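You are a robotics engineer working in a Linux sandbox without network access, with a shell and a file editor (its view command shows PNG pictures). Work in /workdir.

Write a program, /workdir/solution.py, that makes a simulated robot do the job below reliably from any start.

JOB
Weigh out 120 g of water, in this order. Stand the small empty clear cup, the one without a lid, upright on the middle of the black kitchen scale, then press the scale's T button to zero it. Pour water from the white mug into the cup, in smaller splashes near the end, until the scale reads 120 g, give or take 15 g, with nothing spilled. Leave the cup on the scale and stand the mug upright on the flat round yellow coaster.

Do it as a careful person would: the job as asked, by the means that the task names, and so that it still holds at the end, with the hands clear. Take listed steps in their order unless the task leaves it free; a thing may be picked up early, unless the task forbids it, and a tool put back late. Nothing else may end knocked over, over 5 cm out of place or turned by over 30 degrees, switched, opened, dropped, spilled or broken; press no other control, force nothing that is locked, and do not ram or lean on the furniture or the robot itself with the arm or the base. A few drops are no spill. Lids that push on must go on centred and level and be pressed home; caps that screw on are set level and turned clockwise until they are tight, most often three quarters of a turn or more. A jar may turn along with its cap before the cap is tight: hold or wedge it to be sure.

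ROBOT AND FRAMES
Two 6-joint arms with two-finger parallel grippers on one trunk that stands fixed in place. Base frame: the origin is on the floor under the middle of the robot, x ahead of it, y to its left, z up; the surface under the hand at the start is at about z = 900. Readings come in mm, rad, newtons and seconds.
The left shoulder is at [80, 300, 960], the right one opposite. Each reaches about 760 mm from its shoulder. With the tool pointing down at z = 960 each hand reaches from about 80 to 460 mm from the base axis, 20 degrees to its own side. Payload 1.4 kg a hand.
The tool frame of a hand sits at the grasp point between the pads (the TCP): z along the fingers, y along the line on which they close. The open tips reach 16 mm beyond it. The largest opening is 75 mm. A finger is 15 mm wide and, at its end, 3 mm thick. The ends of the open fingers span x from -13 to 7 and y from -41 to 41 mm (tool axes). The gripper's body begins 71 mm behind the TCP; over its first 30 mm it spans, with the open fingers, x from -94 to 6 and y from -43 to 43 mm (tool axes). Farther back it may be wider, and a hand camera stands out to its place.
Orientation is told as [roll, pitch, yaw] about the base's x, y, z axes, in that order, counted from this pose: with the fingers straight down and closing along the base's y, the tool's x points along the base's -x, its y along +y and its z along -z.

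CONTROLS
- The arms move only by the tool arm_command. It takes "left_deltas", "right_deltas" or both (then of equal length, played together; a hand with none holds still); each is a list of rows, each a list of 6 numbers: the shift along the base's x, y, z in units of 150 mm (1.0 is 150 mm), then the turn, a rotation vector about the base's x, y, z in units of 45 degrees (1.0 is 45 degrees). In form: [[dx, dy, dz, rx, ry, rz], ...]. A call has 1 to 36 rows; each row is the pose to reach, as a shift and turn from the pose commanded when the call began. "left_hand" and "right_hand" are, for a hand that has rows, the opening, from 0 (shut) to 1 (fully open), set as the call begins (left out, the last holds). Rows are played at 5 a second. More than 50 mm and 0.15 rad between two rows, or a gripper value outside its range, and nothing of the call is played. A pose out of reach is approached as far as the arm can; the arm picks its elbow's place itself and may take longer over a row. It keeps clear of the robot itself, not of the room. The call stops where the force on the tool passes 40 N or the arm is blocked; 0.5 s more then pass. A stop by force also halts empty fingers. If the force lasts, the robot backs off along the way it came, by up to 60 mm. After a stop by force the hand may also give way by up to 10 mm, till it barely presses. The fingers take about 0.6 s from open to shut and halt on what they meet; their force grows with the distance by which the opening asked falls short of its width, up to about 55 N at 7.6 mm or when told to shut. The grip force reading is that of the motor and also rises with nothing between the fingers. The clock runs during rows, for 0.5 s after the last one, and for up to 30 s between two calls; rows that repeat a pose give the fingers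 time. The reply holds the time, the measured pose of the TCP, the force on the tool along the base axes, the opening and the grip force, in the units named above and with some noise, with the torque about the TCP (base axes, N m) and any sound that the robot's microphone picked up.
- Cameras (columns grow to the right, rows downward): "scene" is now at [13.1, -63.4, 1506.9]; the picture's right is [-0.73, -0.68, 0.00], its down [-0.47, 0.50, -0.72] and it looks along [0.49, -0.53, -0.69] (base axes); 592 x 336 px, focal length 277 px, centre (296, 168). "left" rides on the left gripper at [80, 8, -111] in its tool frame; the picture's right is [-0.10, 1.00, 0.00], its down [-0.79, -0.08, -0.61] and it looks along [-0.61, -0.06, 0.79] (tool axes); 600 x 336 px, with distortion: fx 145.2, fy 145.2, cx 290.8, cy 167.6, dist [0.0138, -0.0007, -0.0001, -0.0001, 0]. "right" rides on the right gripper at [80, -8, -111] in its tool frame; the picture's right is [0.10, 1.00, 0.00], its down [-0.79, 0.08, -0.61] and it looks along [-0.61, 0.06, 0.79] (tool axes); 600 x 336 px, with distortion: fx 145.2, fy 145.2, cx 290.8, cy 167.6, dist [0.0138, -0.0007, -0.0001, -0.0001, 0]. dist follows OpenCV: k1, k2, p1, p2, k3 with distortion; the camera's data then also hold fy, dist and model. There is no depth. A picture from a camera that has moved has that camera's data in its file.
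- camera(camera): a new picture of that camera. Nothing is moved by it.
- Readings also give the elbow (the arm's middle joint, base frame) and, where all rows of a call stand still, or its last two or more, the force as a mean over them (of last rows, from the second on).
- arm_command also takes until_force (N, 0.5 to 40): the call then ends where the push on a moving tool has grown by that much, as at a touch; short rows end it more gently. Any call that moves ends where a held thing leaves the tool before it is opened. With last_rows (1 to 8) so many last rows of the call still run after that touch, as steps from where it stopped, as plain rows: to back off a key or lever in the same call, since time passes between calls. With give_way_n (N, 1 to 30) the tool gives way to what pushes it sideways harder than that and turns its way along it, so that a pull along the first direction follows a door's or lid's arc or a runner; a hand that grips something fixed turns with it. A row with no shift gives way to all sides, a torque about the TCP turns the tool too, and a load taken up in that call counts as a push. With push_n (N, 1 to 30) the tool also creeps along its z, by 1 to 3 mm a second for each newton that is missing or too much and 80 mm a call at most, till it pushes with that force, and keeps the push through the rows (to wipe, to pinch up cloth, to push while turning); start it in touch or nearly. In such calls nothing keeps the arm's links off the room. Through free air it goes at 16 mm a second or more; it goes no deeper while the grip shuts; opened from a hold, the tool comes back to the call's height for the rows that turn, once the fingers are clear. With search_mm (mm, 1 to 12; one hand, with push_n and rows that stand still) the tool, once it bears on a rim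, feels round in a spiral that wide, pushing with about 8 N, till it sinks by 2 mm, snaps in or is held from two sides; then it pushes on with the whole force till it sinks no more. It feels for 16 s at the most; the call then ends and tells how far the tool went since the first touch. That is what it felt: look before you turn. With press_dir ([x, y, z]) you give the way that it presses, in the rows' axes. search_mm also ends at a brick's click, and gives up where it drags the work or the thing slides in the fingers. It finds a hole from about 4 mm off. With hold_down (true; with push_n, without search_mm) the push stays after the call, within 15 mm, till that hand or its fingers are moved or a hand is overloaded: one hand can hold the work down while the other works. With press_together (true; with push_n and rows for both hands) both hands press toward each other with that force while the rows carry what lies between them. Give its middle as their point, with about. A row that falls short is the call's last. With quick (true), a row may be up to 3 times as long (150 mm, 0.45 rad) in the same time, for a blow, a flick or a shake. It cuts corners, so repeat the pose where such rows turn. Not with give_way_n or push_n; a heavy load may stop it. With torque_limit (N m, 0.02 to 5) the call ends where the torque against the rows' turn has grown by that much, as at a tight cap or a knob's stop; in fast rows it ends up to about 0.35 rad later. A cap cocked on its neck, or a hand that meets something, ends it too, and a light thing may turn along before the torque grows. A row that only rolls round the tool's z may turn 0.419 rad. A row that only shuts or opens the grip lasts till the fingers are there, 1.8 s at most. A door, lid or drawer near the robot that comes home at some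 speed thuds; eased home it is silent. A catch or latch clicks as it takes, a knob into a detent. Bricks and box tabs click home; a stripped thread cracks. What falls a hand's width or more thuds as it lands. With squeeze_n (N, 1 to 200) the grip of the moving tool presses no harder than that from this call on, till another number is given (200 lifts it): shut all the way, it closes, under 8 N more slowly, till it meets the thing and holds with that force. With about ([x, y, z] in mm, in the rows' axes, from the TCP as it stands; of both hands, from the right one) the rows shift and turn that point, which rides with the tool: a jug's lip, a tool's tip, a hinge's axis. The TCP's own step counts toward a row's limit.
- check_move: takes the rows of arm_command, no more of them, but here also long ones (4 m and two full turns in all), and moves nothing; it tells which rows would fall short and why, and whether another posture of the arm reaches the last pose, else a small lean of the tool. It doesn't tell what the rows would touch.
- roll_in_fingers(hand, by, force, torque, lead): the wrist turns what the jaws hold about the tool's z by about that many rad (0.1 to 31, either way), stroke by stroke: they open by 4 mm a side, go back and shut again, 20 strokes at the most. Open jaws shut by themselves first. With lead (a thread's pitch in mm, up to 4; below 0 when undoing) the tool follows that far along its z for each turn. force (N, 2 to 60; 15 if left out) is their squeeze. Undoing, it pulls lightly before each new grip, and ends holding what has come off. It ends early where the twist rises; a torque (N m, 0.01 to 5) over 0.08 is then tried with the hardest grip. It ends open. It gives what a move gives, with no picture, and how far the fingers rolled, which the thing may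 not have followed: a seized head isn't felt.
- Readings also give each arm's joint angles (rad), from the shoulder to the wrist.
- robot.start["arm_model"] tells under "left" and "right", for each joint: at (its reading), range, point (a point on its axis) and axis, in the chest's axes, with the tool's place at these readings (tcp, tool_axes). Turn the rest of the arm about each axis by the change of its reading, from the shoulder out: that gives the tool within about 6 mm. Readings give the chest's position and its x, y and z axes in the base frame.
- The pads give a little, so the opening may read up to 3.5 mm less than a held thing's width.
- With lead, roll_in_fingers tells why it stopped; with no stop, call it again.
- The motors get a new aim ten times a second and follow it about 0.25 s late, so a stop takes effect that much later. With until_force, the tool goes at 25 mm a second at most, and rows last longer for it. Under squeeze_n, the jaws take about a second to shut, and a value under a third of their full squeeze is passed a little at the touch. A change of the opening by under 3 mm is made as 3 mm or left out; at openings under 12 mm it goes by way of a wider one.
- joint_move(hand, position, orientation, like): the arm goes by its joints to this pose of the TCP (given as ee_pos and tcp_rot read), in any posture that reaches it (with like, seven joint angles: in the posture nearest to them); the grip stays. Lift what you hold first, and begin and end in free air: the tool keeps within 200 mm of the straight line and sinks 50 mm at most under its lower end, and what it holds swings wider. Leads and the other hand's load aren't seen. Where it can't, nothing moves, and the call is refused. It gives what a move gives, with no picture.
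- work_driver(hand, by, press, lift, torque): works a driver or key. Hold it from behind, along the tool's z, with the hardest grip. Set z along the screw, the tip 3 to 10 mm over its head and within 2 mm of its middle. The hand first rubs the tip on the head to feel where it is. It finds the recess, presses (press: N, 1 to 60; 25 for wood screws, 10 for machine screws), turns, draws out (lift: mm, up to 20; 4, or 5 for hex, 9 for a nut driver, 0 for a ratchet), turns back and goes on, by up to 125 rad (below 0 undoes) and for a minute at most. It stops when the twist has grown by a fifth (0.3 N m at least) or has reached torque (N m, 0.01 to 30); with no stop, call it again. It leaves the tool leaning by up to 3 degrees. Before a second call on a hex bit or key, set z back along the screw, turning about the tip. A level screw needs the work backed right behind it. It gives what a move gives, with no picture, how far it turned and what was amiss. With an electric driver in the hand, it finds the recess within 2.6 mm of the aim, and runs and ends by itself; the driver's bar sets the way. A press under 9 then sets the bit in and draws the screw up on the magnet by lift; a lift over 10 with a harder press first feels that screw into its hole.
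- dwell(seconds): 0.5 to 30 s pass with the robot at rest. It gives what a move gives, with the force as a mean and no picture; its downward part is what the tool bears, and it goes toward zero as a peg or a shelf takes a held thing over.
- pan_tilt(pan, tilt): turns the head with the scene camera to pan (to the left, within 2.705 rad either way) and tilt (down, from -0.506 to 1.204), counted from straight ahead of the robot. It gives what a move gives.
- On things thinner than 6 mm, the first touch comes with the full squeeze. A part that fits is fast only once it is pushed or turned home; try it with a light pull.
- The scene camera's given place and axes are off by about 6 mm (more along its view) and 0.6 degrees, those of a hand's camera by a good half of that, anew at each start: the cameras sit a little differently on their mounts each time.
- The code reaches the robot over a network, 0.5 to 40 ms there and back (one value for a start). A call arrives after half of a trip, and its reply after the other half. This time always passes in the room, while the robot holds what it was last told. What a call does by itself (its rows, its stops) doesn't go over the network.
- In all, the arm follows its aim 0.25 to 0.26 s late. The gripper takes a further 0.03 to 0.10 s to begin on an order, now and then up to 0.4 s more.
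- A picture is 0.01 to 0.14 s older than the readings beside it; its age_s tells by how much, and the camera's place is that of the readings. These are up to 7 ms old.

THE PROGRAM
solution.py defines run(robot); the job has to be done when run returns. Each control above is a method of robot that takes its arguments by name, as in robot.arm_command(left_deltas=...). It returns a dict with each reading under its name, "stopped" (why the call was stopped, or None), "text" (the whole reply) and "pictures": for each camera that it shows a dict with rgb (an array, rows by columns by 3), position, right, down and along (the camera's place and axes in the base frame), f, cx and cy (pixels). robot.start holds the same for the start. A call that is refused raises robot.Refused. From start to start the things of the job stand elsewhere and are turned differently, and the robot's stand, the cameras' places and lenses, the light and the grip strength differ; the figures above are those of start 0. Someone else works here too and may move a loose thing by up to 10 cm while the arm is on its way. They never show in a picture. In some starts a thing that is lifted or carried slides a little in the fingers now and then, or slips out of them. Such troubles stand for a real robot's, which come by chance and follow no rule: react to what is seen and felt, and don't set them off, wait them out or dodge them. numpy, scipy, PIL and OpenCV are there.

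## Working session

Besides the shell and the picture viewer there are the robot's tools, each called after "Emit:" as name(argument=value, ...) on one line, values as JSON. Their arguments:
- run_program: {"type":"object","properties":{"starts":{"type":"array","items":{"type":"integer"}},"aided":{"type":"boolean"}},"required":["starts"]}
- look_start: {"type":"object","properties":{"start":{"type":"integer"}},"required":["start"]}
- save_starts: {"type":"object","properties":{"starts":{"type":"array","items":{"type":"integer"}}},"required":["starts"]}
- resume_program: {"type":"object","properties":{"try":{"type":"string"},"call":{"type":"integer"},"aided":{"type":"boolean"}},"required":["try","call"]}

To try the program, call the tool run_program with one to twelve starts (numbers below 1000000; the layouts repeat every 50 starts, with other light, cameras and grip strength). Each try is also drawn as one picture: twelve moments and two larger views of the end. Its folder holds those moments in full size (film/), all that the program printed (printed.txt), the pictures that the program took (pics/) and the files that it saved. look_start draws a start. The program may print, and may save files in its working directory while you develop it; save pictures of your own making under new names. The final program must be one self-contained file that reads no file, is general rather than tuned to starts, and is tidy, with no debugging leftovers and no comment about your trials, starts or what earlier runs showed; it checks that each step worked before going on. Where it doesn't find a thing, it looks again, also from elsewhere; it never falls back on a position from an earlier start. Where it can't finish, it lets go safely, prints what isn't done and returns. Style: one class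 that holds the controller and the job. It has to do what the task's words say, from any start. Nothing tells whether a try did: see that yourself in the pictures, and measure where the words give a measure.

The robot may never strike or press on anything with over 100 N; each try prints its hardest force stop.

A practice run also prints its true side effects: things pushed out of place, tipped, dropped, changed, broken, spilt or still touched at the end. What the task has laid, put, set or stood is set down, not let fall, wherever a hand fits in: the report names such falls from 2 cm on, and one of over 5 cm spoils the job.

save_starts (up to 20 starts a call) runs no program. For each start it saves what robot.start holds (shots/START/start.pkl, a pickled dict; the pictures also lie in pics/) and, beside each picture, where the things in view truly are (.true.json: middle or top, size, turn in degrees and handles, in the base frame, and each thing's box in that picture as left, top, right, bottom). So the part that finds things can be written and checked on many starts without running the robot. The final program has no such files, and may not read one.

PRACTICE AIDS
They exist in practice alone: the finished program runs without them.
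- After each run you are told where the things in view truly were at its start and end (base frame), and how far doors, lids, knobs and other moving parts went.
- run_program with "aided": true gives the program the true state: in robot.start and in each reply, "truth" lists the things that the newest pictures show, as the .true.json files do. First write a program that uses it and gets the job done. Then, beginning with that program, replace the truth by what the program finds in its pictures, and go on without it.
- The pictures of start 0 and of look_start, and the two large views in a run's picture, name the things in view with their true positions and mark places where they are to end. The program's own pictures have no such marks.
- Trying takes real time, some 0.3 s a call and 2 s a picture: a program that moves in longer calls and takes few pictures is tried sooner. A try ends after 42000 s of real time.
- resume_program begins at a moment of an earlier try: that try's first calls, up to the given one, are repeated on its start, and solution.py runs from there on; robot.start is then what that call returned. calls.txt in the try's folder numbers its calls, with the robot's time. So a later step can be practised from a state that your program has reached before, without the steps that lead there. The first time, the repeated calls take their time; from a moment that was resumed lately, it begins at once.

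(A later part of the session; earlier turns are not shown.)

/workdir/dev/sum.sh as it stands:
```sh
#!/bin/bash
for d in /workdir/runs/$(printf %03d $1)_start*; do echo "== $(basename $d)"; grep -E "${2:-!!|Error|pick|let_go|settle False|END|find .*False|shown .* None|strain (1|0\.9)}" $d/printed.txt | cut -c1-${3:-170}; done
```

Emit:
run_program(starts=[0,5,9,42,30,17], aided=true)

```text
start 0: the program ran to its end; ended at 30 s after 20 calls; force stops 0; side effects: none; picture: runs/012_start0/film.png
truly, at the start (base frame, mm): rinsing cup middle [610.0, -288.0, 943.0], turned -47.0 degrees; kitchen scale pan top [486.0, -359.0, 918.0], turned -135.0 degrees; kitchen scale tare button middle [374.0, -325.0, 919.0], slid to -0.0 (shut 0.0, open 2.0); plastic mug middle [228.0, -580.0, 955.0], turned 116.0 degrees; round coaster middle [420.0, -556.0, 902.0], turned 34.0 degrees; kitchen scale middle [474.0, -346.0, 909.0], turned -135.0 degrees; dryer heat dial middle [404.0, -729.0, 944.0], turned to -45.0 degrees (shut -45.0, open 45.0); dryer start button middle [368.0, -781.0, 968.0], slid to -0.0 (shut 0.0, open 2.0); dryer power switch middle [372.0, -772.0, 928.0], slid to 0.0 (shut 0.0, open 9.0); cracked print middle [546.0, -599.0, 914.0], turned -155.0 degrees; sorting tray middle [217.0, -825.0, 917.0], turned -135.0 degrees; toy sailboat middle [602.0, -652.0, 923.0], turned -125.0 degrees; filament dryer middle [533.0, -816.0, 952.0], turned -135.0 degrees
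truly, at the end (base frame, mm): kitchen scale tare button middle [374.0, -325.0, 919.0], slid to -0.0 (shut 0.0, open 2.0); plastic mug middle [228.0, -580.0, 955.0], turned 116.0 degrees; green gear middle [280.0, -724.0, 911.0], turned to -0.0 degrees (shut 0.0, open 360.0); gear bearing middle [290.0, -714.0, 907.0], turned -135.0 degrees; sorting tray middle [217.0, -825.0, 917.0], turned -135.0 degrees
truly, parts that move: kitchen scale tare button slides from 0 (shut) to 2 (open) mm: -0 at the start, -0 to -0 on the way, -0 at the end; dryer heat dial turns from -45 (shut) to 45 (open) degrees: -45 at the start, -45 to -45 on the way, -45 at the end; dryer start button slides from 0 (shut) to 2 (open) mm: -0 at the start, -0 to -0 on the way, -0 at the end; dryer power switch slides from 0 (shut) to 9 (open) mm: 0 at the start, 0 to 0 on the way, 0 at the end; green gear turns from 0 (shut) to 360 (open) degrees: -0 at the start, -0 to -0 on the way, -0 at the end

start 5: the program ran to its end; ended at 401 s after 281 calls; force stops 0; side effects: spilled 19 ml or g; coaster was pushed out of place; jug is still touched; something was spilt; picture: runs/012_start5/film.png
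truly, at the start (base frame, mm): rinsing cup middle [596.0, 258.0, 943.0], turned 20.0 degrees; kitchen scale pan top [598.0, 90.0, 918.0], turned -90.0 degrees; kitchen scale tare button middle [494.0, 35.0, 919.0], slid to -0.0 (shut 0.0, open 2.0); plastic mug middle [621.0, -213.0, 955.0], turned 2.0 degrees; round coaster middle [614.0, -81.0, 902.0], turned -69.0 degrees; kitchen scale middle [580.0, 90.0, 909.0], turned -90.0 degrees; gear bearing middle [710.0, -300.0, 907.0], turned -90.0 degrees; sorting tray middle [737.0, -430.0, 917.0], turned -90.0 degrees; sponge middle [750.0, 390.0, 916.0]; chick figurine middle [722.0, 480.0, 920.0], turned -60.0 degrees; sanding block middle [770.0, 280.0, 915.0], turned -2.0 degrees; plastic scraper middle [775.0, 212.0, 906.0], turned -90.0 degrees; fox figurine middle [717.0, 529.0, 925.0], turned -100.0 degrees; dryer power switch middle [809.0, -283.0, 928.0], slid to 0.0 (shut 0.0, open 9.0); dryer heat dial middle [801.0, -230.0, 944.0], turned to -45.0 degrees (shut -45.0, open 45.0); dryer start button middle [812.0, -292.0, 968.0], slid to -0.0 (shut 0.0, open 2.0)
truly, at the end (base frame, mm): rinsing cup middle [604.0, 144.0, 961.0], turned 28.0 degrees; kitchen scale pan top [609.0, 147.0, 918.0], turned -59.0 degrees; plastic mug middle [574.0, -231.0, 986.0], turned 171.0 degrees; round coaster middle [647.0, 77.0, 902.0], turned -73.0 degrees; gear bearing middle [710.0, -300.0, 907.0], turned -90.0 degrees; dryer heat dial middle [801.0, -230.0, 944.0], turned to -45.0 degrees (shut -45.0, open 45.0); sorting tray middle [737.0, -430.0, 917.0], turned -90.0 degrees; cracked print middle [810.0, -37.0, 914.0], turned -110.0 degrees; kitchen scale middle [593.0, 138.0, 909.0], turned -59.0 degrees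; filament dryer middle [954.0, -200.0, 952.0], turned -90.0 degrees; water dish middle [860.0, -440.0, 920.0], turned -90.0 degrees; toy sailboat middle [887.0, -36.0, 923.0], turned -80.0 degrees; dryer lid middle [960.0, -200.0, 1010.0], turned to -0.0 degrees (shut 0.0, open 100.0)
truly, parts that move: kitchen scale tare button slides from 0 (shut) to 2 (open) mm: -0 at the start, -0 to 1.6 on the way, -0 at the end; dryer power switch slides from 0 (shut) to 9 (open) mm: 0 at the start, 0 to 0 on the way, 0 at the end; dryer heat dial turns from -45 (shut) to 45 (open) degrees: -45 at the start, -45 to -45 on the way, -45 at the end; dryer start button slides from 0 (shut) to 2 (open) mm: -0 at the start, -0 to -0 on the way, -0 at the end; dryer lid turns from 0 (shut) to 100 (open) degrees: -0 at the start, -0 to -0 on the way, -0 at the end; green gear turns from 0 (shut) to 360 (open) degrees: -0 at the start, -0 to -0 on the way, -0 at the end; green gear turns from 0 (shut) to 360 (open) degrees: -0 at the start, -0 to -0 on the way, -0 at the end; green sun gear turns from 0 (shut) to 360 (open) degrees: 0 at the start, 0 to 0 on the way, 0 at the end

start 9: the program ran to its end; ended at 243 s after 168 calls; force stops 0; side effects: none; picture: runs/012_start9/film.png
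truly, at the start (base frame, mm): rinsing cup middle [561.0, 281.0, 943.0], turned -50.0 degrees; kitchen scale pan top [548.0, 90.0, 918.0], turned -90.0 degrees; kitchen scale tare button middle [444.0, 35.0, 919.0], slid to -0.0 (shut 0.0, open 2.0); plastic mug middle [539.0, -245.0, 955.0], turned -48.0 degrees; round coaster middle [533.0, -93.0, 902.0], turned -79.0 degrees; kitchen scale middle [530.0, 90.0, 909.0], turned -90.0 degrees; gear bearing middle [660.0, -300.0, 907.0], turned -90.0 degrees; sorting tray middle [687.0, -430.0, 917.0], turned -90.0 degrees; sponge middle [700.0, 390.0, 916.0]; chick figurine middle [672.0, 480.0, 920.0], turned -60.0 degrees; sanding block middle [720.0, 280.0, 915.0], turned -2.0 degrees; fox figurine middle [667.0, 529.0, 925.0], turned -100.0 degrees; plastic scraper middle [725.0, 212.0, 906.0], turned -90.0 degrees
truly, at the end (base frame, mm): rinsing cup middle [551.0, 91.0, 961.0], turned -72.0 degrees; kitchen scale pan top [548.0, 90.0, 918.0], turned -90.0 degrees; kitchen scale tare button middle [444.0, 35.0, 919.0], slid to -0.0 (shut 0.0, open 2.0); plastic mug middle [518.0, -102.0, 959.0], turned -156.0 degrees; round coaster middle [533.0, -93.0, 902.0], turned -79.0 degrees
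truly, parts that move: kitchen scale tare button slides from 0 (shut) to 2 (open) mm: -0 at the start, -0 to 2 on the way, -0 at the end; dryer heat dial turns from -45 (shut) to 45 (open) degrees: -45 at the start, -45 to -45 on the way, -45 at the end; green sun gear turns from 0 (shut) to 360 (open) degrees: 0 at the start, 0 to 0 on the way, 0 at the end; dryer start button slides from 0 (shut) to 2 (open) mm: -0 at the start, -0 to -0 on the way, -0 at the end; dryer power switch slides from 0 (shut) to 9 (open) mm: 0 at the start, 0 to 0 on the way, 0 at the end; dryer lid turns from 0 (shut) to 100 (open) degrees: -0 at the start, -0 to -0 on the way, -0 at the end; green gear turns from 0 (shut) to 360 (open) degrees: -0 at the start, -0 to -0 on the way, -0 at the end; green gear turns from 0 (shut) to 360 (open) degrees: -0 at the start, -0 to -0 on the way, -0 at the end

start 42: the program ran to its end; ended at 254 s after 171 calls; force stops 0; side effects: none; picture: runs/012_start42/film.png
truly, at the start (base frame, mm): rinsing cup middle [629.0, 184.0, 943.0], turned 126.0 degrees; kitchen scale pan top [748.0, -10.0, 918.0], turned -90.0 degrees; kitchen scale tare button middle [644.0, -65.0, 919.0], slid to -0.0 (shut 0.0, open 2.0); plastic mug middle [662.0, -161.0, 955.0], turned -170.0 degrees; round coaster middle [823.0, -255.0, 902.0], turned -60.0 degrees; kitchen scale middle [730.0, -10.0, 909.0], turned -90.0 degrees
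truly, at the end (base frame, mm): rinsing cup middle [727.0, -7.0, 961.0], turned 117.0 degrees; kitchen scale pan top [747.0, -10.0, 918.0], turned -90.0 degrees; kitchen scale tare button middle [643.0, -65.0, 919.0], slid to -0.0 (shut 0.0, open 2.0); plastic mug middle [662.0, -161.0, 955.0], turned -170.0 degrees; round coaster middle [823.0, -255.0, 902.0], turned -60.0 degrees
truly, parts that move: kitchen scale tare button slides from 0 (shut) to 2 (open) mm: -0 at the start, -0 to 0.1 on the way, -0 at the end; dryer heat dial turns from -45 (shut) to 45 (open) degrees: -45 at the start, -45 to -45 on the way, -45 at the end; green sun gear turns from 0 (shut) to 360 (open) degrees: 0 at the start, 0 to 0 on the way, 0 at the end; green gear turns from 0 (shut) to 360 (open) degrees: -0 at the start, -0 to -0 on the way, -0 at the end; green gear turns from 0 (shut) to 360 (open) degrees: -0 at the start, -0 to -0 on the way, -0 at the end; green gear turns from 0 (shut) to 360 (open) degrees: -0 at the start, -0 to -0 on the way, -0 at the end; green gear turns from 0 (shut) to 360 (open) degrees: -0 at the start, -0 to -0 on the way, -0 at the end; green gear turns from 0 (shut) to 360 (open) degrees: -0 at the start, -0 to -0 on the way, -0 at the end

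start 30: the program ran to its end; ended at 231 s after 162 calls; force stops 0; side effects: none; picture: runs/012_start30/film.png
truly, at the start (base frame, mm): rinsing cup middle [591.0, 304.0, 943.0], turned -5.0 degrees; kitchen scale pan top [548.0, 90.0, 918.0], turned -90.0 degrees; kitchen scale tare button middle [444.0, 35.0, 919.0], slid to -0.0 (shut 0.0, open 2.0); plastic mug middle [538.0, -222.0, 955.0], turned 81.0 degrees; round coaster middle [575.0, -79.0, 902.0], turned -93.0 degrees; kitchen scale middle [530.0, 90.0, 909.0], turned -90.0 degrees; gear bearing middle [660.0, -300.0, 907.0], turned -90.0 degrees; sorting tray middle [687.0, -430.0, 917.0], turned -90.0 degrees; sponge middle [700.0, 390.0, 916.0]; chick figurine middle [672.0, 480.0, 920.0], turned -60.0 degrees; sanding block middle [720.0, 280.0, 915.0], turned -2.0 degrees; fox figurine middle [667.0, 529.0, 925.0], turned -100.0 degrees; plastic scraper middle [725.0, 212.0, 906.0], turned -90.0 degrees
truly, at the end (base frame, mm): rinsing cup middle [541.0, 87.0, 961.0], turned -28.0 degrees; kitchen scale pan top [548.0, 90.0, 918.0], turned -90.0 degrees; kitchen scale tare button middle [444.0, 35.0, 919.0], slid to -0.0 (shut 0.0, open 2.0); plastic mug middle [558.0, -86.0, 959.0], turned -157.0 degrees; round coaster middle [575.0, -79.0, 902.0], turned -93.0 degrees
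truly, parts that move: kitchen scale tare button slides from 0 (shut) to 2 (open) mm: -0 at the start, -0 to 2 on the way, -0 at the end; dryer heat dial turns from -45 (shut) to 45 (open) degrees: -45 at the start, -45 to -45 on the way, -45 at the end; green sun gear turns from 0 (shut) to 360 (open) degrees: 0 at the start, 0 to 0 on the way, 0 at the end; dryer start button slides from 0 (shut) to 2 (open) mm: -0 at the start, -0 to -0 on the way, -0 at the end; dryer power switch slides from 0 (shut) to 9 (open) mm: 0 at the start, 0 to 0 on the way, 0 at the end; dryer lid turns from 0 (shut) to 100 (open) degrees: -0 at the start, -0 to -0 on the way, -0 at the end; green gear turns from 0 (shut) to 360 (open) degrees: -0 at the start, -0 to -0 on the way, -0 at the end; green gear turns from 0 (shut) to 360 (open) degrees: -0 at the start, -0 to -0 on the way, -0 at the end

start 17: the program ran to its end; ended at 243 s after 175 calls; force stops 0; side effects: none; picture: runs/012_start17/film.png
truly, at the start (base frame, mm): rinsing cup middle [508.0, 234.0, 943.0], turned -55.0 degrees; kitchen scale pan top [598.0, -60.0, 918.0], turned -90.0 degrees; kitchen scale tare button middle [494.0, -115.0, 919.0], slid to -0.0 (shut 0.0, open 2.0); plastic mug middle [513.0, -229.0, 955.0], turned -77.0 degrees; round coaster middle [699.0, -320.0, 902.0], turned 58.0 degrees; kitchen scale middle [580.0, -60.0, 909.0], turned -90.0 degrees; chick figurine middle [722.0, 330.0, 920.0], turned -60.0 degrees; fox figurine middle [717.0, 379.0, 925.0], turned -100.0 degrees; gear bearing middle [710.0, -450.0, 907.0], turned -90.0 degrees; penguin figurine middle [719.0, 439.0, 927.0], turned -70.0 degrees; sponge middle [750.0, 240.0, 916.0]
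truly, at the end (base frame, mm): rinsing cup middle [599.0, -61.0, 961.0], turned -84.0 degrees; kitchen scale pan top [598.0, -60.0, 918.0], turned -90.0 degrees; kitchen scale tare button middle [494.0, -115.0, 919.0], slid to -0.0 (shut 0.0, open 2.0); plastic mug middle [680.0, -323.0, 959.0], turned 179.0 degrees; round coaster middle [703.0, -321.0, 902.0], turned 58.0 degrees
truly, parts that move: kitchen scale tare button slides from 0 (shut) to 2 (open) mm: -0 at the start, -0 to 2 on the way, -0 at the end; dryer heat dial turns from -45 (shut) to 45 (open) degrees: -45 at the start, -45 to -45 on the way, -45 at the end; dryer start button slides from 0 (shut) to 2 (open) mm: -0 at the start, -0 to -0 on the way, -0 at the end; green sun gear turns from 0 (shut) to 360 (open) degrees: 0 at the start, 0 to 0 on the way, 0 at the end; green gear turns from 0 (shut) to 360 (open) degrees: -0 at the start, -0 to -0 on the way, -0 at the end; green gear turns from 0 (shut) to 360 (open) degrees: -0 at the start, -0 to -0 on the way, -0 at the end; dryer power switch slides from 0 (shut) to 9 (open) mm: 0 at the start, 0 to 0 on the way, 0 at the end; green gear turns from 0 (shut) to 360 (open) degrees: -0 at the start, -0 to -0 on the way, -0 at the end
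```

```bash
cd /workdir; dev/sum.sh 12 '!!|Error|pick|let_go|settle False|END|strain (1|0\.9)' 140; grep -v '^$' runs/012_start0/printed.txt | head -12 | cut -c1-150
```

```text
== 012_start0
!!EXC Traceback (most recent call last):
    try: w.run(); w.log('END')
    raise RuntimeError("cannot find the " + ", ".join(sorted(missing)))
RuntimeError: cannot find the mug
== 012_start17
 30  44.1 pick ['cup', 'left', 75.0, 67.0, 8] -> True gap 68.8 cup[-4  0 -1] tilt 0.0/0 mug[ 3 -4  0] yaw+0
 42  57.7 let_go cup ([602.0, -61.0, 961.0], 0, [918.0, 1003.0]) [-4.7, 3.3, 0.1]
 86 119.7 pick ['mug', 'right', 30, 5.2, 40] -> True gap 5.2 cup[1 0 0] mug[ 2 -1  0] tilt 0.0/0 yaw+0
104 141.2 let_go mug ([495.0, -220.0, 956.0], 1, [900.0, 1013.0]) [1.5, 0.2, 0.3]
124 170.8 pick ['mug', 'right', 50, 10.5, 200] -> True gap 9.8 cup[ 2 -1 -1] mug[ 1 -2  0] tilt 0.0/0 yaw-2
169 228.0 let_go mug ([684.0, -324.0, 963.0], 5, [903.0, 1024.0]) [-0.9, 0.3, -1.6]
175 242.6 END
== 012_start30
 25  39.1 pick ['cup', 'left', 75.0, 67.0, 8] -> True gap 68.0 cup[3 3 0] tilt 0.0/0 mug[-2 -2  0] yaw+2
 39  53.7 let_go cup ([541.0, 86.0, 961.0], 2, [918.0, 1005.0]) [-0.1, 0.1, 2.4]
 66  98.1  travel right [ 467. -221. 1077.] az -52 pitch 45 strain 0.97
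 77 112.5 pick ['mug', 'right', 30, 5.2, 40] -> True gap 5.8 cup[1 0 0] mug[ 8 -8  0] tilt 0.0/1 yaw-10
 92 132.2 let_go mug ([515.0, -240.0, 956.0], 2, [898.0, 1014.0]) [6.2, -1.7, -0.3]
113 162.6 pick ['mug', 'right', 50, 10.5, 200] -> True gap 10.4 cup[ 0  0 -1] mug[ 0 -4  0] tilt 0.0/0 yaw+1
155 214.5 let_go mug ([558.0, -86.0, 960.0], 1, [903.0, 1017.0]) [-0.4, 0.6, 0.2]
162 230.8 END
== 012_start42
 25  40.1 pick ['cup', 'left', 75.0, 67.0, 8] -> True gap 70.3 cup[-1  1  0] tilt 0.0/0 mug[ 2 -1  0] yaw+0
 30  43.4  travel left [ 727.   -2. 1008.] az -20 pitch 74 strain 1.07
 42  59.4   settle False left 5 [ 1.8 -0.7 14.1] [-0.9 -1.9 -0.1]
 43  61.0 let_go cup ([728.0, -7.0, 961.0], 0, [918.0, 1003.0]) [0.4, -0.8, -0.4]
!!EXC Traceback (most recent call last):
    try: w.run(); w.log('END')
    raise RuntimeError("the scale does not show 0 g")
RuntimeError: the scale does not show 0 g
== 012_start5
 20  29.9 pick ['cup', 'left', 75.0, 67.0, 8] -> False gap 75.1 cup[ -7 -63   0] mug[-3  3  0] yaw+20
 42  59.0 pick ['cup', 'left', 75.0, 67.0, 8] -> True gap 67.7 cup[3 3 0] tilt 0.0/0 mug[-3  3  0] yaw+20
 58  75.8 let_go cup ([597.0, 86.0, 961.0], 0, [918.0, 1003.0]) [5.0, -2.9, 1.0]
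103 138.6 pick ['mug', 'right', 30, 5.2, 40] -> True gap 6.1 cup[2 0 0] mug[-30   1  -1] tilt 0.0/1 yaw+127
118 157.0 let_go mug ([603.0, -199.0, 955.0], 1, [900.0, 1011.0]) [7.7, -1.4, -1.0]
129 177.1 pick ['mug', 'right', 50, 10.5, 200] -> False gap 50.0 cup[ 1  0 -1] mug[-2 -2  0] yaw+2
147 202.9 pick ['mug', 'right', 30, 5.2, 40] -> True gap 7.1 cup[ 1  0 -1] mug[ 9 -6  0] tilt 0.0/0 yaw-10
!!STOP 157 stopped in row 21 (right hand): the held thing left the tool; the commanded pose is now the measured one
157 215.2 !!short right [  9.8  -3.6 -53.3] [-4.7  1.7 16.9]
157 215.2 let_go mug ([573.0, -232.0, 955.0], 0, [900.0, 1010.0]) [-3.5, -1.4, -2.2]
177 245.3 pick ['mug', 'right', 50, 10.5, 200] -> True gap 10.2 cup[ 2  0 -1] mug[-3 -2  0] tilt 0.0/0 yaw+0
213 294.5   settle False right 5 [ -6.6  -2.6 -13.3] [-1.   2.8 -0.1]
229 314.0 !!short right [ 20.  -35.4  23.5] [-5.1 -3.6 -8.8]
236 324.9   settle False right 5 [ 2.9 -2.7  9.1] [ 0.4 -1.4 -0.8]
!!EXC Traceback (most recent call last):
    try: w.run(); w.log('END')
    raise RuntimeError(f"cannot set the {name} down")
RuntimeError: cannot set the mug down
== 012_start9
 26  39.7 pick ['cup', 'left', 75.0, 67.0, 8] -> True gap 67.0 cup[ 3 -1  0] tilt 0.0/0 mug[-4 -5  0] yaw-13
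 39  52.9 let_go cup ([550.0, 92.0, 961.0], 2, [917.0, 1005.0]) [0.1, 0.0, 3.1]
 65  90.9  travel right [ 468. -269. 1077.] az 68 pitch 45 strain 0.94
 76 107.3 pick ['mug', 'right', 30, 5.2, 40] -> True gap 5.2 cup[1 0 0] mug[ 7  9 -1] tilt 0.0/1 yaw+13
 99 135.8 let_go mug ([514.0, -238.0, 955.0], 1, [900.0, 1011.0]) [-1.3, 0.0, -2.3]
104 145.4  travel left [ 503. -170. 1076.] az -32 pitch 52 strain 1.87
105 151.3 !!short left [ -3.3 -79.9  -6.4] [-0.5  0.  -4.3]
106 152.7 pick ['mug', 'left', 30, 5.2, 40] -> False gap 29.9 cup[ 1  0 -1] mug[-2 -1  0] yaw+0
121 176.6 pick ['mug', 'right', 50, 10.5, 200] -> True gap 10.4 cup[ 1  0 -1] mug[-2 -2  0] tilt 0.0/0 yaw-1
161 227.2 let_go mug ([518.0, -101.0, 960.0], 1, [904.0, 1017.0]) [0.2, 0.4, -0.7]
168 243.2 END
  1   0.8  travel left [ 253.  435. 1070.] az 34 pitch 29 strain 0.00
  4   4.5  travel right [  -9. -525. 1070.] az -106 pitch 29 strain 0.00
  8  11.0 find ['scale'] -> True [ 479.  -343.9  900. ]
  8  11.0 find ['coaster'] -> True [ 426.  -560.3  900. ]
  8  11.0 find ['mug'] -> False False
  8  11.0 find ['cup'] -> True [ 616.3 -284.3  900. ]
  8  11.0 survey ['scale'] -> None  sc+100/0 co+100/0 cu+77/0 cup[2 2 0]
 10  17.0 find ['mug'] -> False False
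 12  18.9 find ['mug'] -> False False
 14  21.0 find ['mug'] -> False False
 16  23.5 find ['mug'] -> False False
 18  26.5 find ['mug'] -> False False
```

View /workdir/runs/012_start5/film.png

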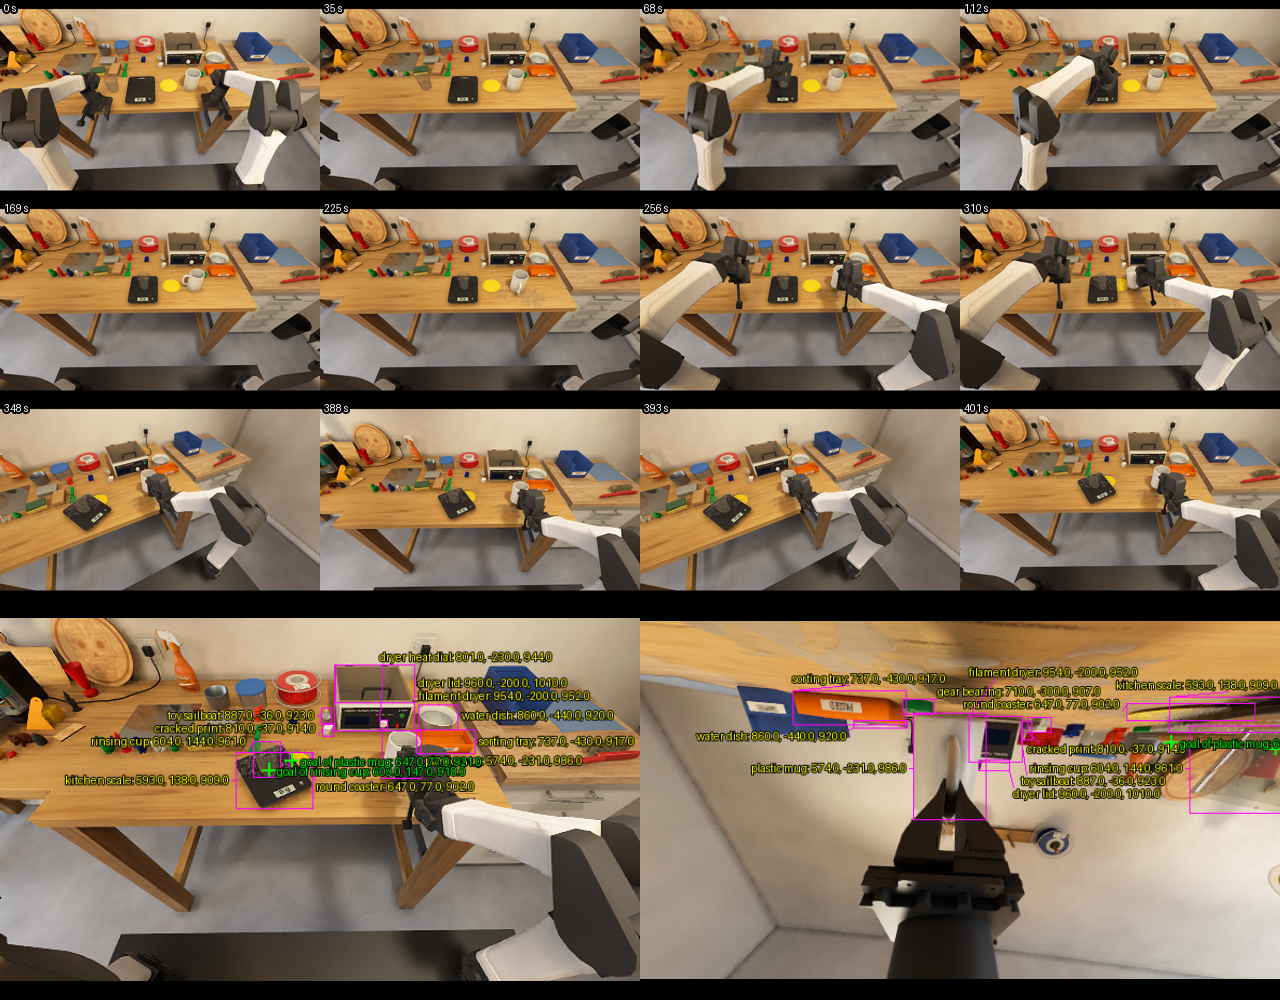

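```bash
cd /workdir; grep -v '^$' runs/012_start5/printed.txt | awk '($1>=64&&$1<=160)||($1>=205&&$1<=240)' | sed 's/cup\[[^]]*\]//; s/ cu[-+?][0-9/]*//g' | cut -c1-190; echo; grep -v '^$' runs/012_start42/printed.txt | awk '($1>=28&&$1<=70)' |  cut -c1-190
```

```text
 67  92.8   look S co+100/0 mu+89/0 |L sc+100/0 co+90/0 mu+87/1   E   mug[-3  3  0] yaw+21
 72  99.2   settle True left 5 [ 0.2 -0.3  3.3] [-0.2 -0.3  0.2]
 74  99.2   look S co+100/0 mu+88/0 |L sc+97/1 co+63/0 mu+97/0   E   mug[-3  3  0] yaw+21
 83 111.4   shown left 0
 84 111.4   shown scene None
 84 111.4  travel left [ 181.  501. 1070.] az 58 pitch 29 strain 0.00
 85 117.2 tare [] -> None 
 86 117.2 survey ['scale', 'cup', 'mug', 'coaster'] -> None  sc+100/0 co+100/0 mu+89/0  mug[-3  3  0] yaw+21
 87 117.2  travel right [ 539. -211. 1076.] az -43 pitch 51 strain 0.64
 91 123.9   look S sc+100/0 co+100/0 mu+100/0 |R f43[-1.9  1.5 -0.1] co+100/0 mu+87/2   E   mug[-3  3  0] yaw+20
 95 127.0   look S sc+100/0 co+100/0 mu+95/0 |R f42[-1.9  1.2  0.9] co+87/2 mu+87/2   E   mug[-34   7   0] yaw+136
103 138.6 pick ['mug', 'right', 30, 5.2, 40] -> True gap 6.1  mug[-30   1  -1] tilt 0.0/1 yaw+127
110 143.7   look R co+94/0 mu+68/1 |S sc+100/0 co+100/0 mu+100/0 |L   E   mug[-33   4  -2] tilt 0.5/1 yaw+130
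110 143.7  travel right [ 624. -259. 1020.] az 33 pitch 51 strain 0.25
116 154.1   look R sc-5/4 co+73/2 mu+78/1 |S sc+100/0 co+100/0 mu+84/2 |L   E   mug[-17 -33   0] tilt 1.6/1 yaw+130
118 157.0 let_go mug ([603.0, -199.0, 955.0], 1, [900.0, 1011.0]) [7.7, -1.4, -1.0]
121 162.4 set_down ['mug'] -> True 
121 162.4 turn_mug ['right'] -> None 
121 162.4  travel right [ 174. -506. 1070.] az -61 pitch 29 strain 0.00
124 169.3 survey ['scale', 'cup', 'mug', 'coaster'] -> None  sc+100/0 co+100/0 mu+91/0  mug[-17 -34   0] yaw+129
124 169.3  travel right [ 489. -315. 1068.] az 37 pitch 59 strain 0.00
128 175.5   look S sc+100/0 co+100/0 mu+91/0 |R f53[-1.7  2.1 -0.6] sc+83/0 co+55/0 mu+60/0   E   mug[-17 -33   0] yaw+129
129 177.1 pick ['mug', 'right', 50, 10.5, 200] -> False gap 50.0  mug[-2 -2  0] yaw+2
129 177.1  travel right [ 174. -506. 1070.] az -61 pitch 29 strain 0.00
131 182.2 survey ['scale', 'cup', 'mug', 'coaster'] -> None  sc+100/0 co+100/0 mu+91/0  mug[-2 -2  0] yaw+2
131 182.2  travel right [ 539. -219. 1076.] az -40 pitch 51 strain 0.38
134 187.2   look S sc+100/0 co+100/0 mu+92/0 |R f48[-1.8  2.1 -0.8] co+100/0 mu+69/0   E   mug[-2 -2  0] yaw+1
138 190.2   look S sc+100/0 co+100/0 mu+96/0 |R f40[-1.7  2.3 -1.2] co+94/1 mu+85/1   E   mug[-2 -2  0] yaw+2
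147 202.9 pick ['mug', 'right', 30, 5.2, 40] -> True gap 7.1  mug[ 9 -6  0] tilt 0.0/0 yaw-10
153 210.3   settle True right 5 [-0.1  0.2  5.3] [ 0.2 -0.6  0. ]
156 210.3   look R co+94/0 mu+62/3 |S sc+100/0 co+100/0 mu+88/0 |L   E   mug[ 3 -3 -2] tilt 2.2/1 yaw-6
156 210.3  travel right [ 619. -263. 1018.] az 24 pitch 52 strain 0.00
157 215.2 !!short right [  9.8  -3.6 -53.3] [-4.7  1.7 16.9]
157 215.2 let_go mug ([573.0, -232.0, 955.0], 0, [900.0, 1010.0]) [-3.5, -1.4, -2.2]
160 220.6 set_down ['mug'] -> False 
160 220.6 turn_mug ['right'] -> None 
160 220.6  travel right [ 174. -506. 1070.] az -61 pitch 29 strain 0.00
206 277.1   shown left 0
206 277.1 read_weight ['left'] -> 0 
207 284.0  travel right [ 552. -113.  984.] az 21 pitch 59 strain 0.00
213 294.5   settle False right 5 [ -6.6  -2.6 -13.3] [-1.   2.8 -0.1]
216 294.5   look R sc+72/0 co+51/0 mu-15/0 |S sc+100/0 co+83/0 mu-28/2 |L sc+92/0 co-35/0 mu-32/5   E   mug[ 3 -3 20] tilt 3.4/21 yaw-3
216 294.5  travel right [ 522. -231.  998.] az -7 pitch 59 strain 0.00
219 299.9 survey ['coaster'] -> None  sc+100/0 co+98/0 mu-13/0  mug[  2 -11  18] tilt 0.9/22 yaw-6
219 299.9  travel right [ 553. -113.  984.] az 22 pitch 59 strain 0.00
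225 309.9   settle True right 5 [-4.5 -0.5 -4. ] [-0.7  1.2  0.2]
228 309.9   look R sc+61/0 co-0/0 mu-2/3 |S sc+63/0 co?0/0 mu+77/6 |L sc-44/0 co?8/0 mu+60/10   E   mug[-3  5  2] tilt 12.8/16 yaw+3
228 309.9  travel right [ 521. -231.  997.] az -5 pitch 73 strain 0.00
229 314.0 !!short right [ 20.  -35.4  23.5] [-5.1 -3.6 -8.8]
230 314.0 find ['coaster'] -> True [629.8 -15.2 900. ]
230 314.0 find ['cup'] -> False False
230 314.0 survey ['coaster'] -> None  sc+63/0 co-3/0 co+65/0 mu+97/1  mug[-3  1  1] tilt 6.4/8 yaw+2
230 314.0  travel right [562. -41. 983.] az 22 pitch 73 strain 0.00
236 324.9   settle False right 5 [ 2.9 -2.7  9.1] [ 0.4 -1.4 -0.8]
239 324.9   look R sc-33/1 co-0/0 mu-36/0 |S sc-10/0 co?0/0 mu+91/0 |L sc-24/0 co-0/0 mu+75/0   E   mug[10 46  3] tilt 2.4/4 yaw+3
239 324.9  travel right [ 521. -231.  997.] az -5 pitch 74 strain 0.00

 30  43.4   look L sc+73/0 co+70/0 mu-47/0 cu+69/0 |S sc+100/0 co+100/0 mu+94/0 cu+100/0 |R f38[0.6 3.4 2.1]   E  cup[-2  1 -1] tilt 0.5/0 mug[ 2 -1  0] yaw+0
 30  43.4  travel left [ 727.   -2. 1008.] az -20 pitch 74 strain 1.07
 37  53.2   look L sc+83/3 co+55/0 mu-35/4 cu+52/0 |S sc+100/0 co+100/0 mu+94/0 cu?25/0 |R f40[0.6 3.7 1.7]   E  cup[ 6  3 -1] tilt 1.2/1 mug[ 2 -1  0] yaw+0
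 42  59.4   settle False left 5 [ 1.8 -0.7 14.1] [-0.9 -1.9 -0.1]
 43  61.0 let_go cup ([728.0, -7.0, 961.0], 0, [918.0, 1003.0]) [0.4, -0.8, -0.4]
 46  65.8 set_down ['cup', 'scale'] -> True 
 46  65.8  travel left [ 179.  503. 1070.] az 59 pitch 30 strain 0.00
 48  72.6 survey ['scale', 'cup'] -> None  sc+100/0 co+100/0 mu+94/0 cu+77/0 cup[3 1 0] mug[ 2 -1  0] yaw+0
 48  72.6  travel right [609. -74. 982.] az 22 pitch 52 strain 0.00
 52  80.8   look S sc+100/0 cu+76/0 |R sc+70/2 co+69/1 mu+66/1 cu-32/0   E  cup[2 1 0] mug[ 2 -2  0] yaw+0
 57  87.3   settle True right 5 [0.  0.4 2. ] [ 0.1 -0.1 -0. ]
 59  87.3   look S sc+100/0 cu+76/0 |R sc+73/1 co+52/0 mu-35/1 cu?36/0   E  cup[2 1 0] mug[ 1 -1  0] yaw+0
 64  93.2   settle True right 5 [ 0.  -0.1  1.9] [-0.1 -0.1  0.1]
 68  99.6   shown right 25
 69  99.6   shown scene None
 69  99.6  travel right [ 176. -504. 1070.] az -60 pitch 29 strain 0.00
```

```bash
cd /workdir && wc dev/p1.py dev/p2.py dev/p3.py && cat build
```

```text
  536  3408 25322 dev/p1.py
  339  2031 17492 dev/p2.py
  353  1999 18773 dev/p3.py
 1228  7438 61587 total
#!/bin/bash
# ./build final | ./build dev | ./build VARIANT
cd /workdir; cat dev/p1.py dev/p2.py dev/p3.py > solution.py
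[ "$1" = final ] || { if [ -f dev/$1.py ]; then sed "/^#VARIANT/r dev/$1.py" dev/wrap.py; else cat dev/wrap.py; fi >> solution.py; }
python3 -c "import solution" && wc -l solution.py; rm -rf __pycache__
```

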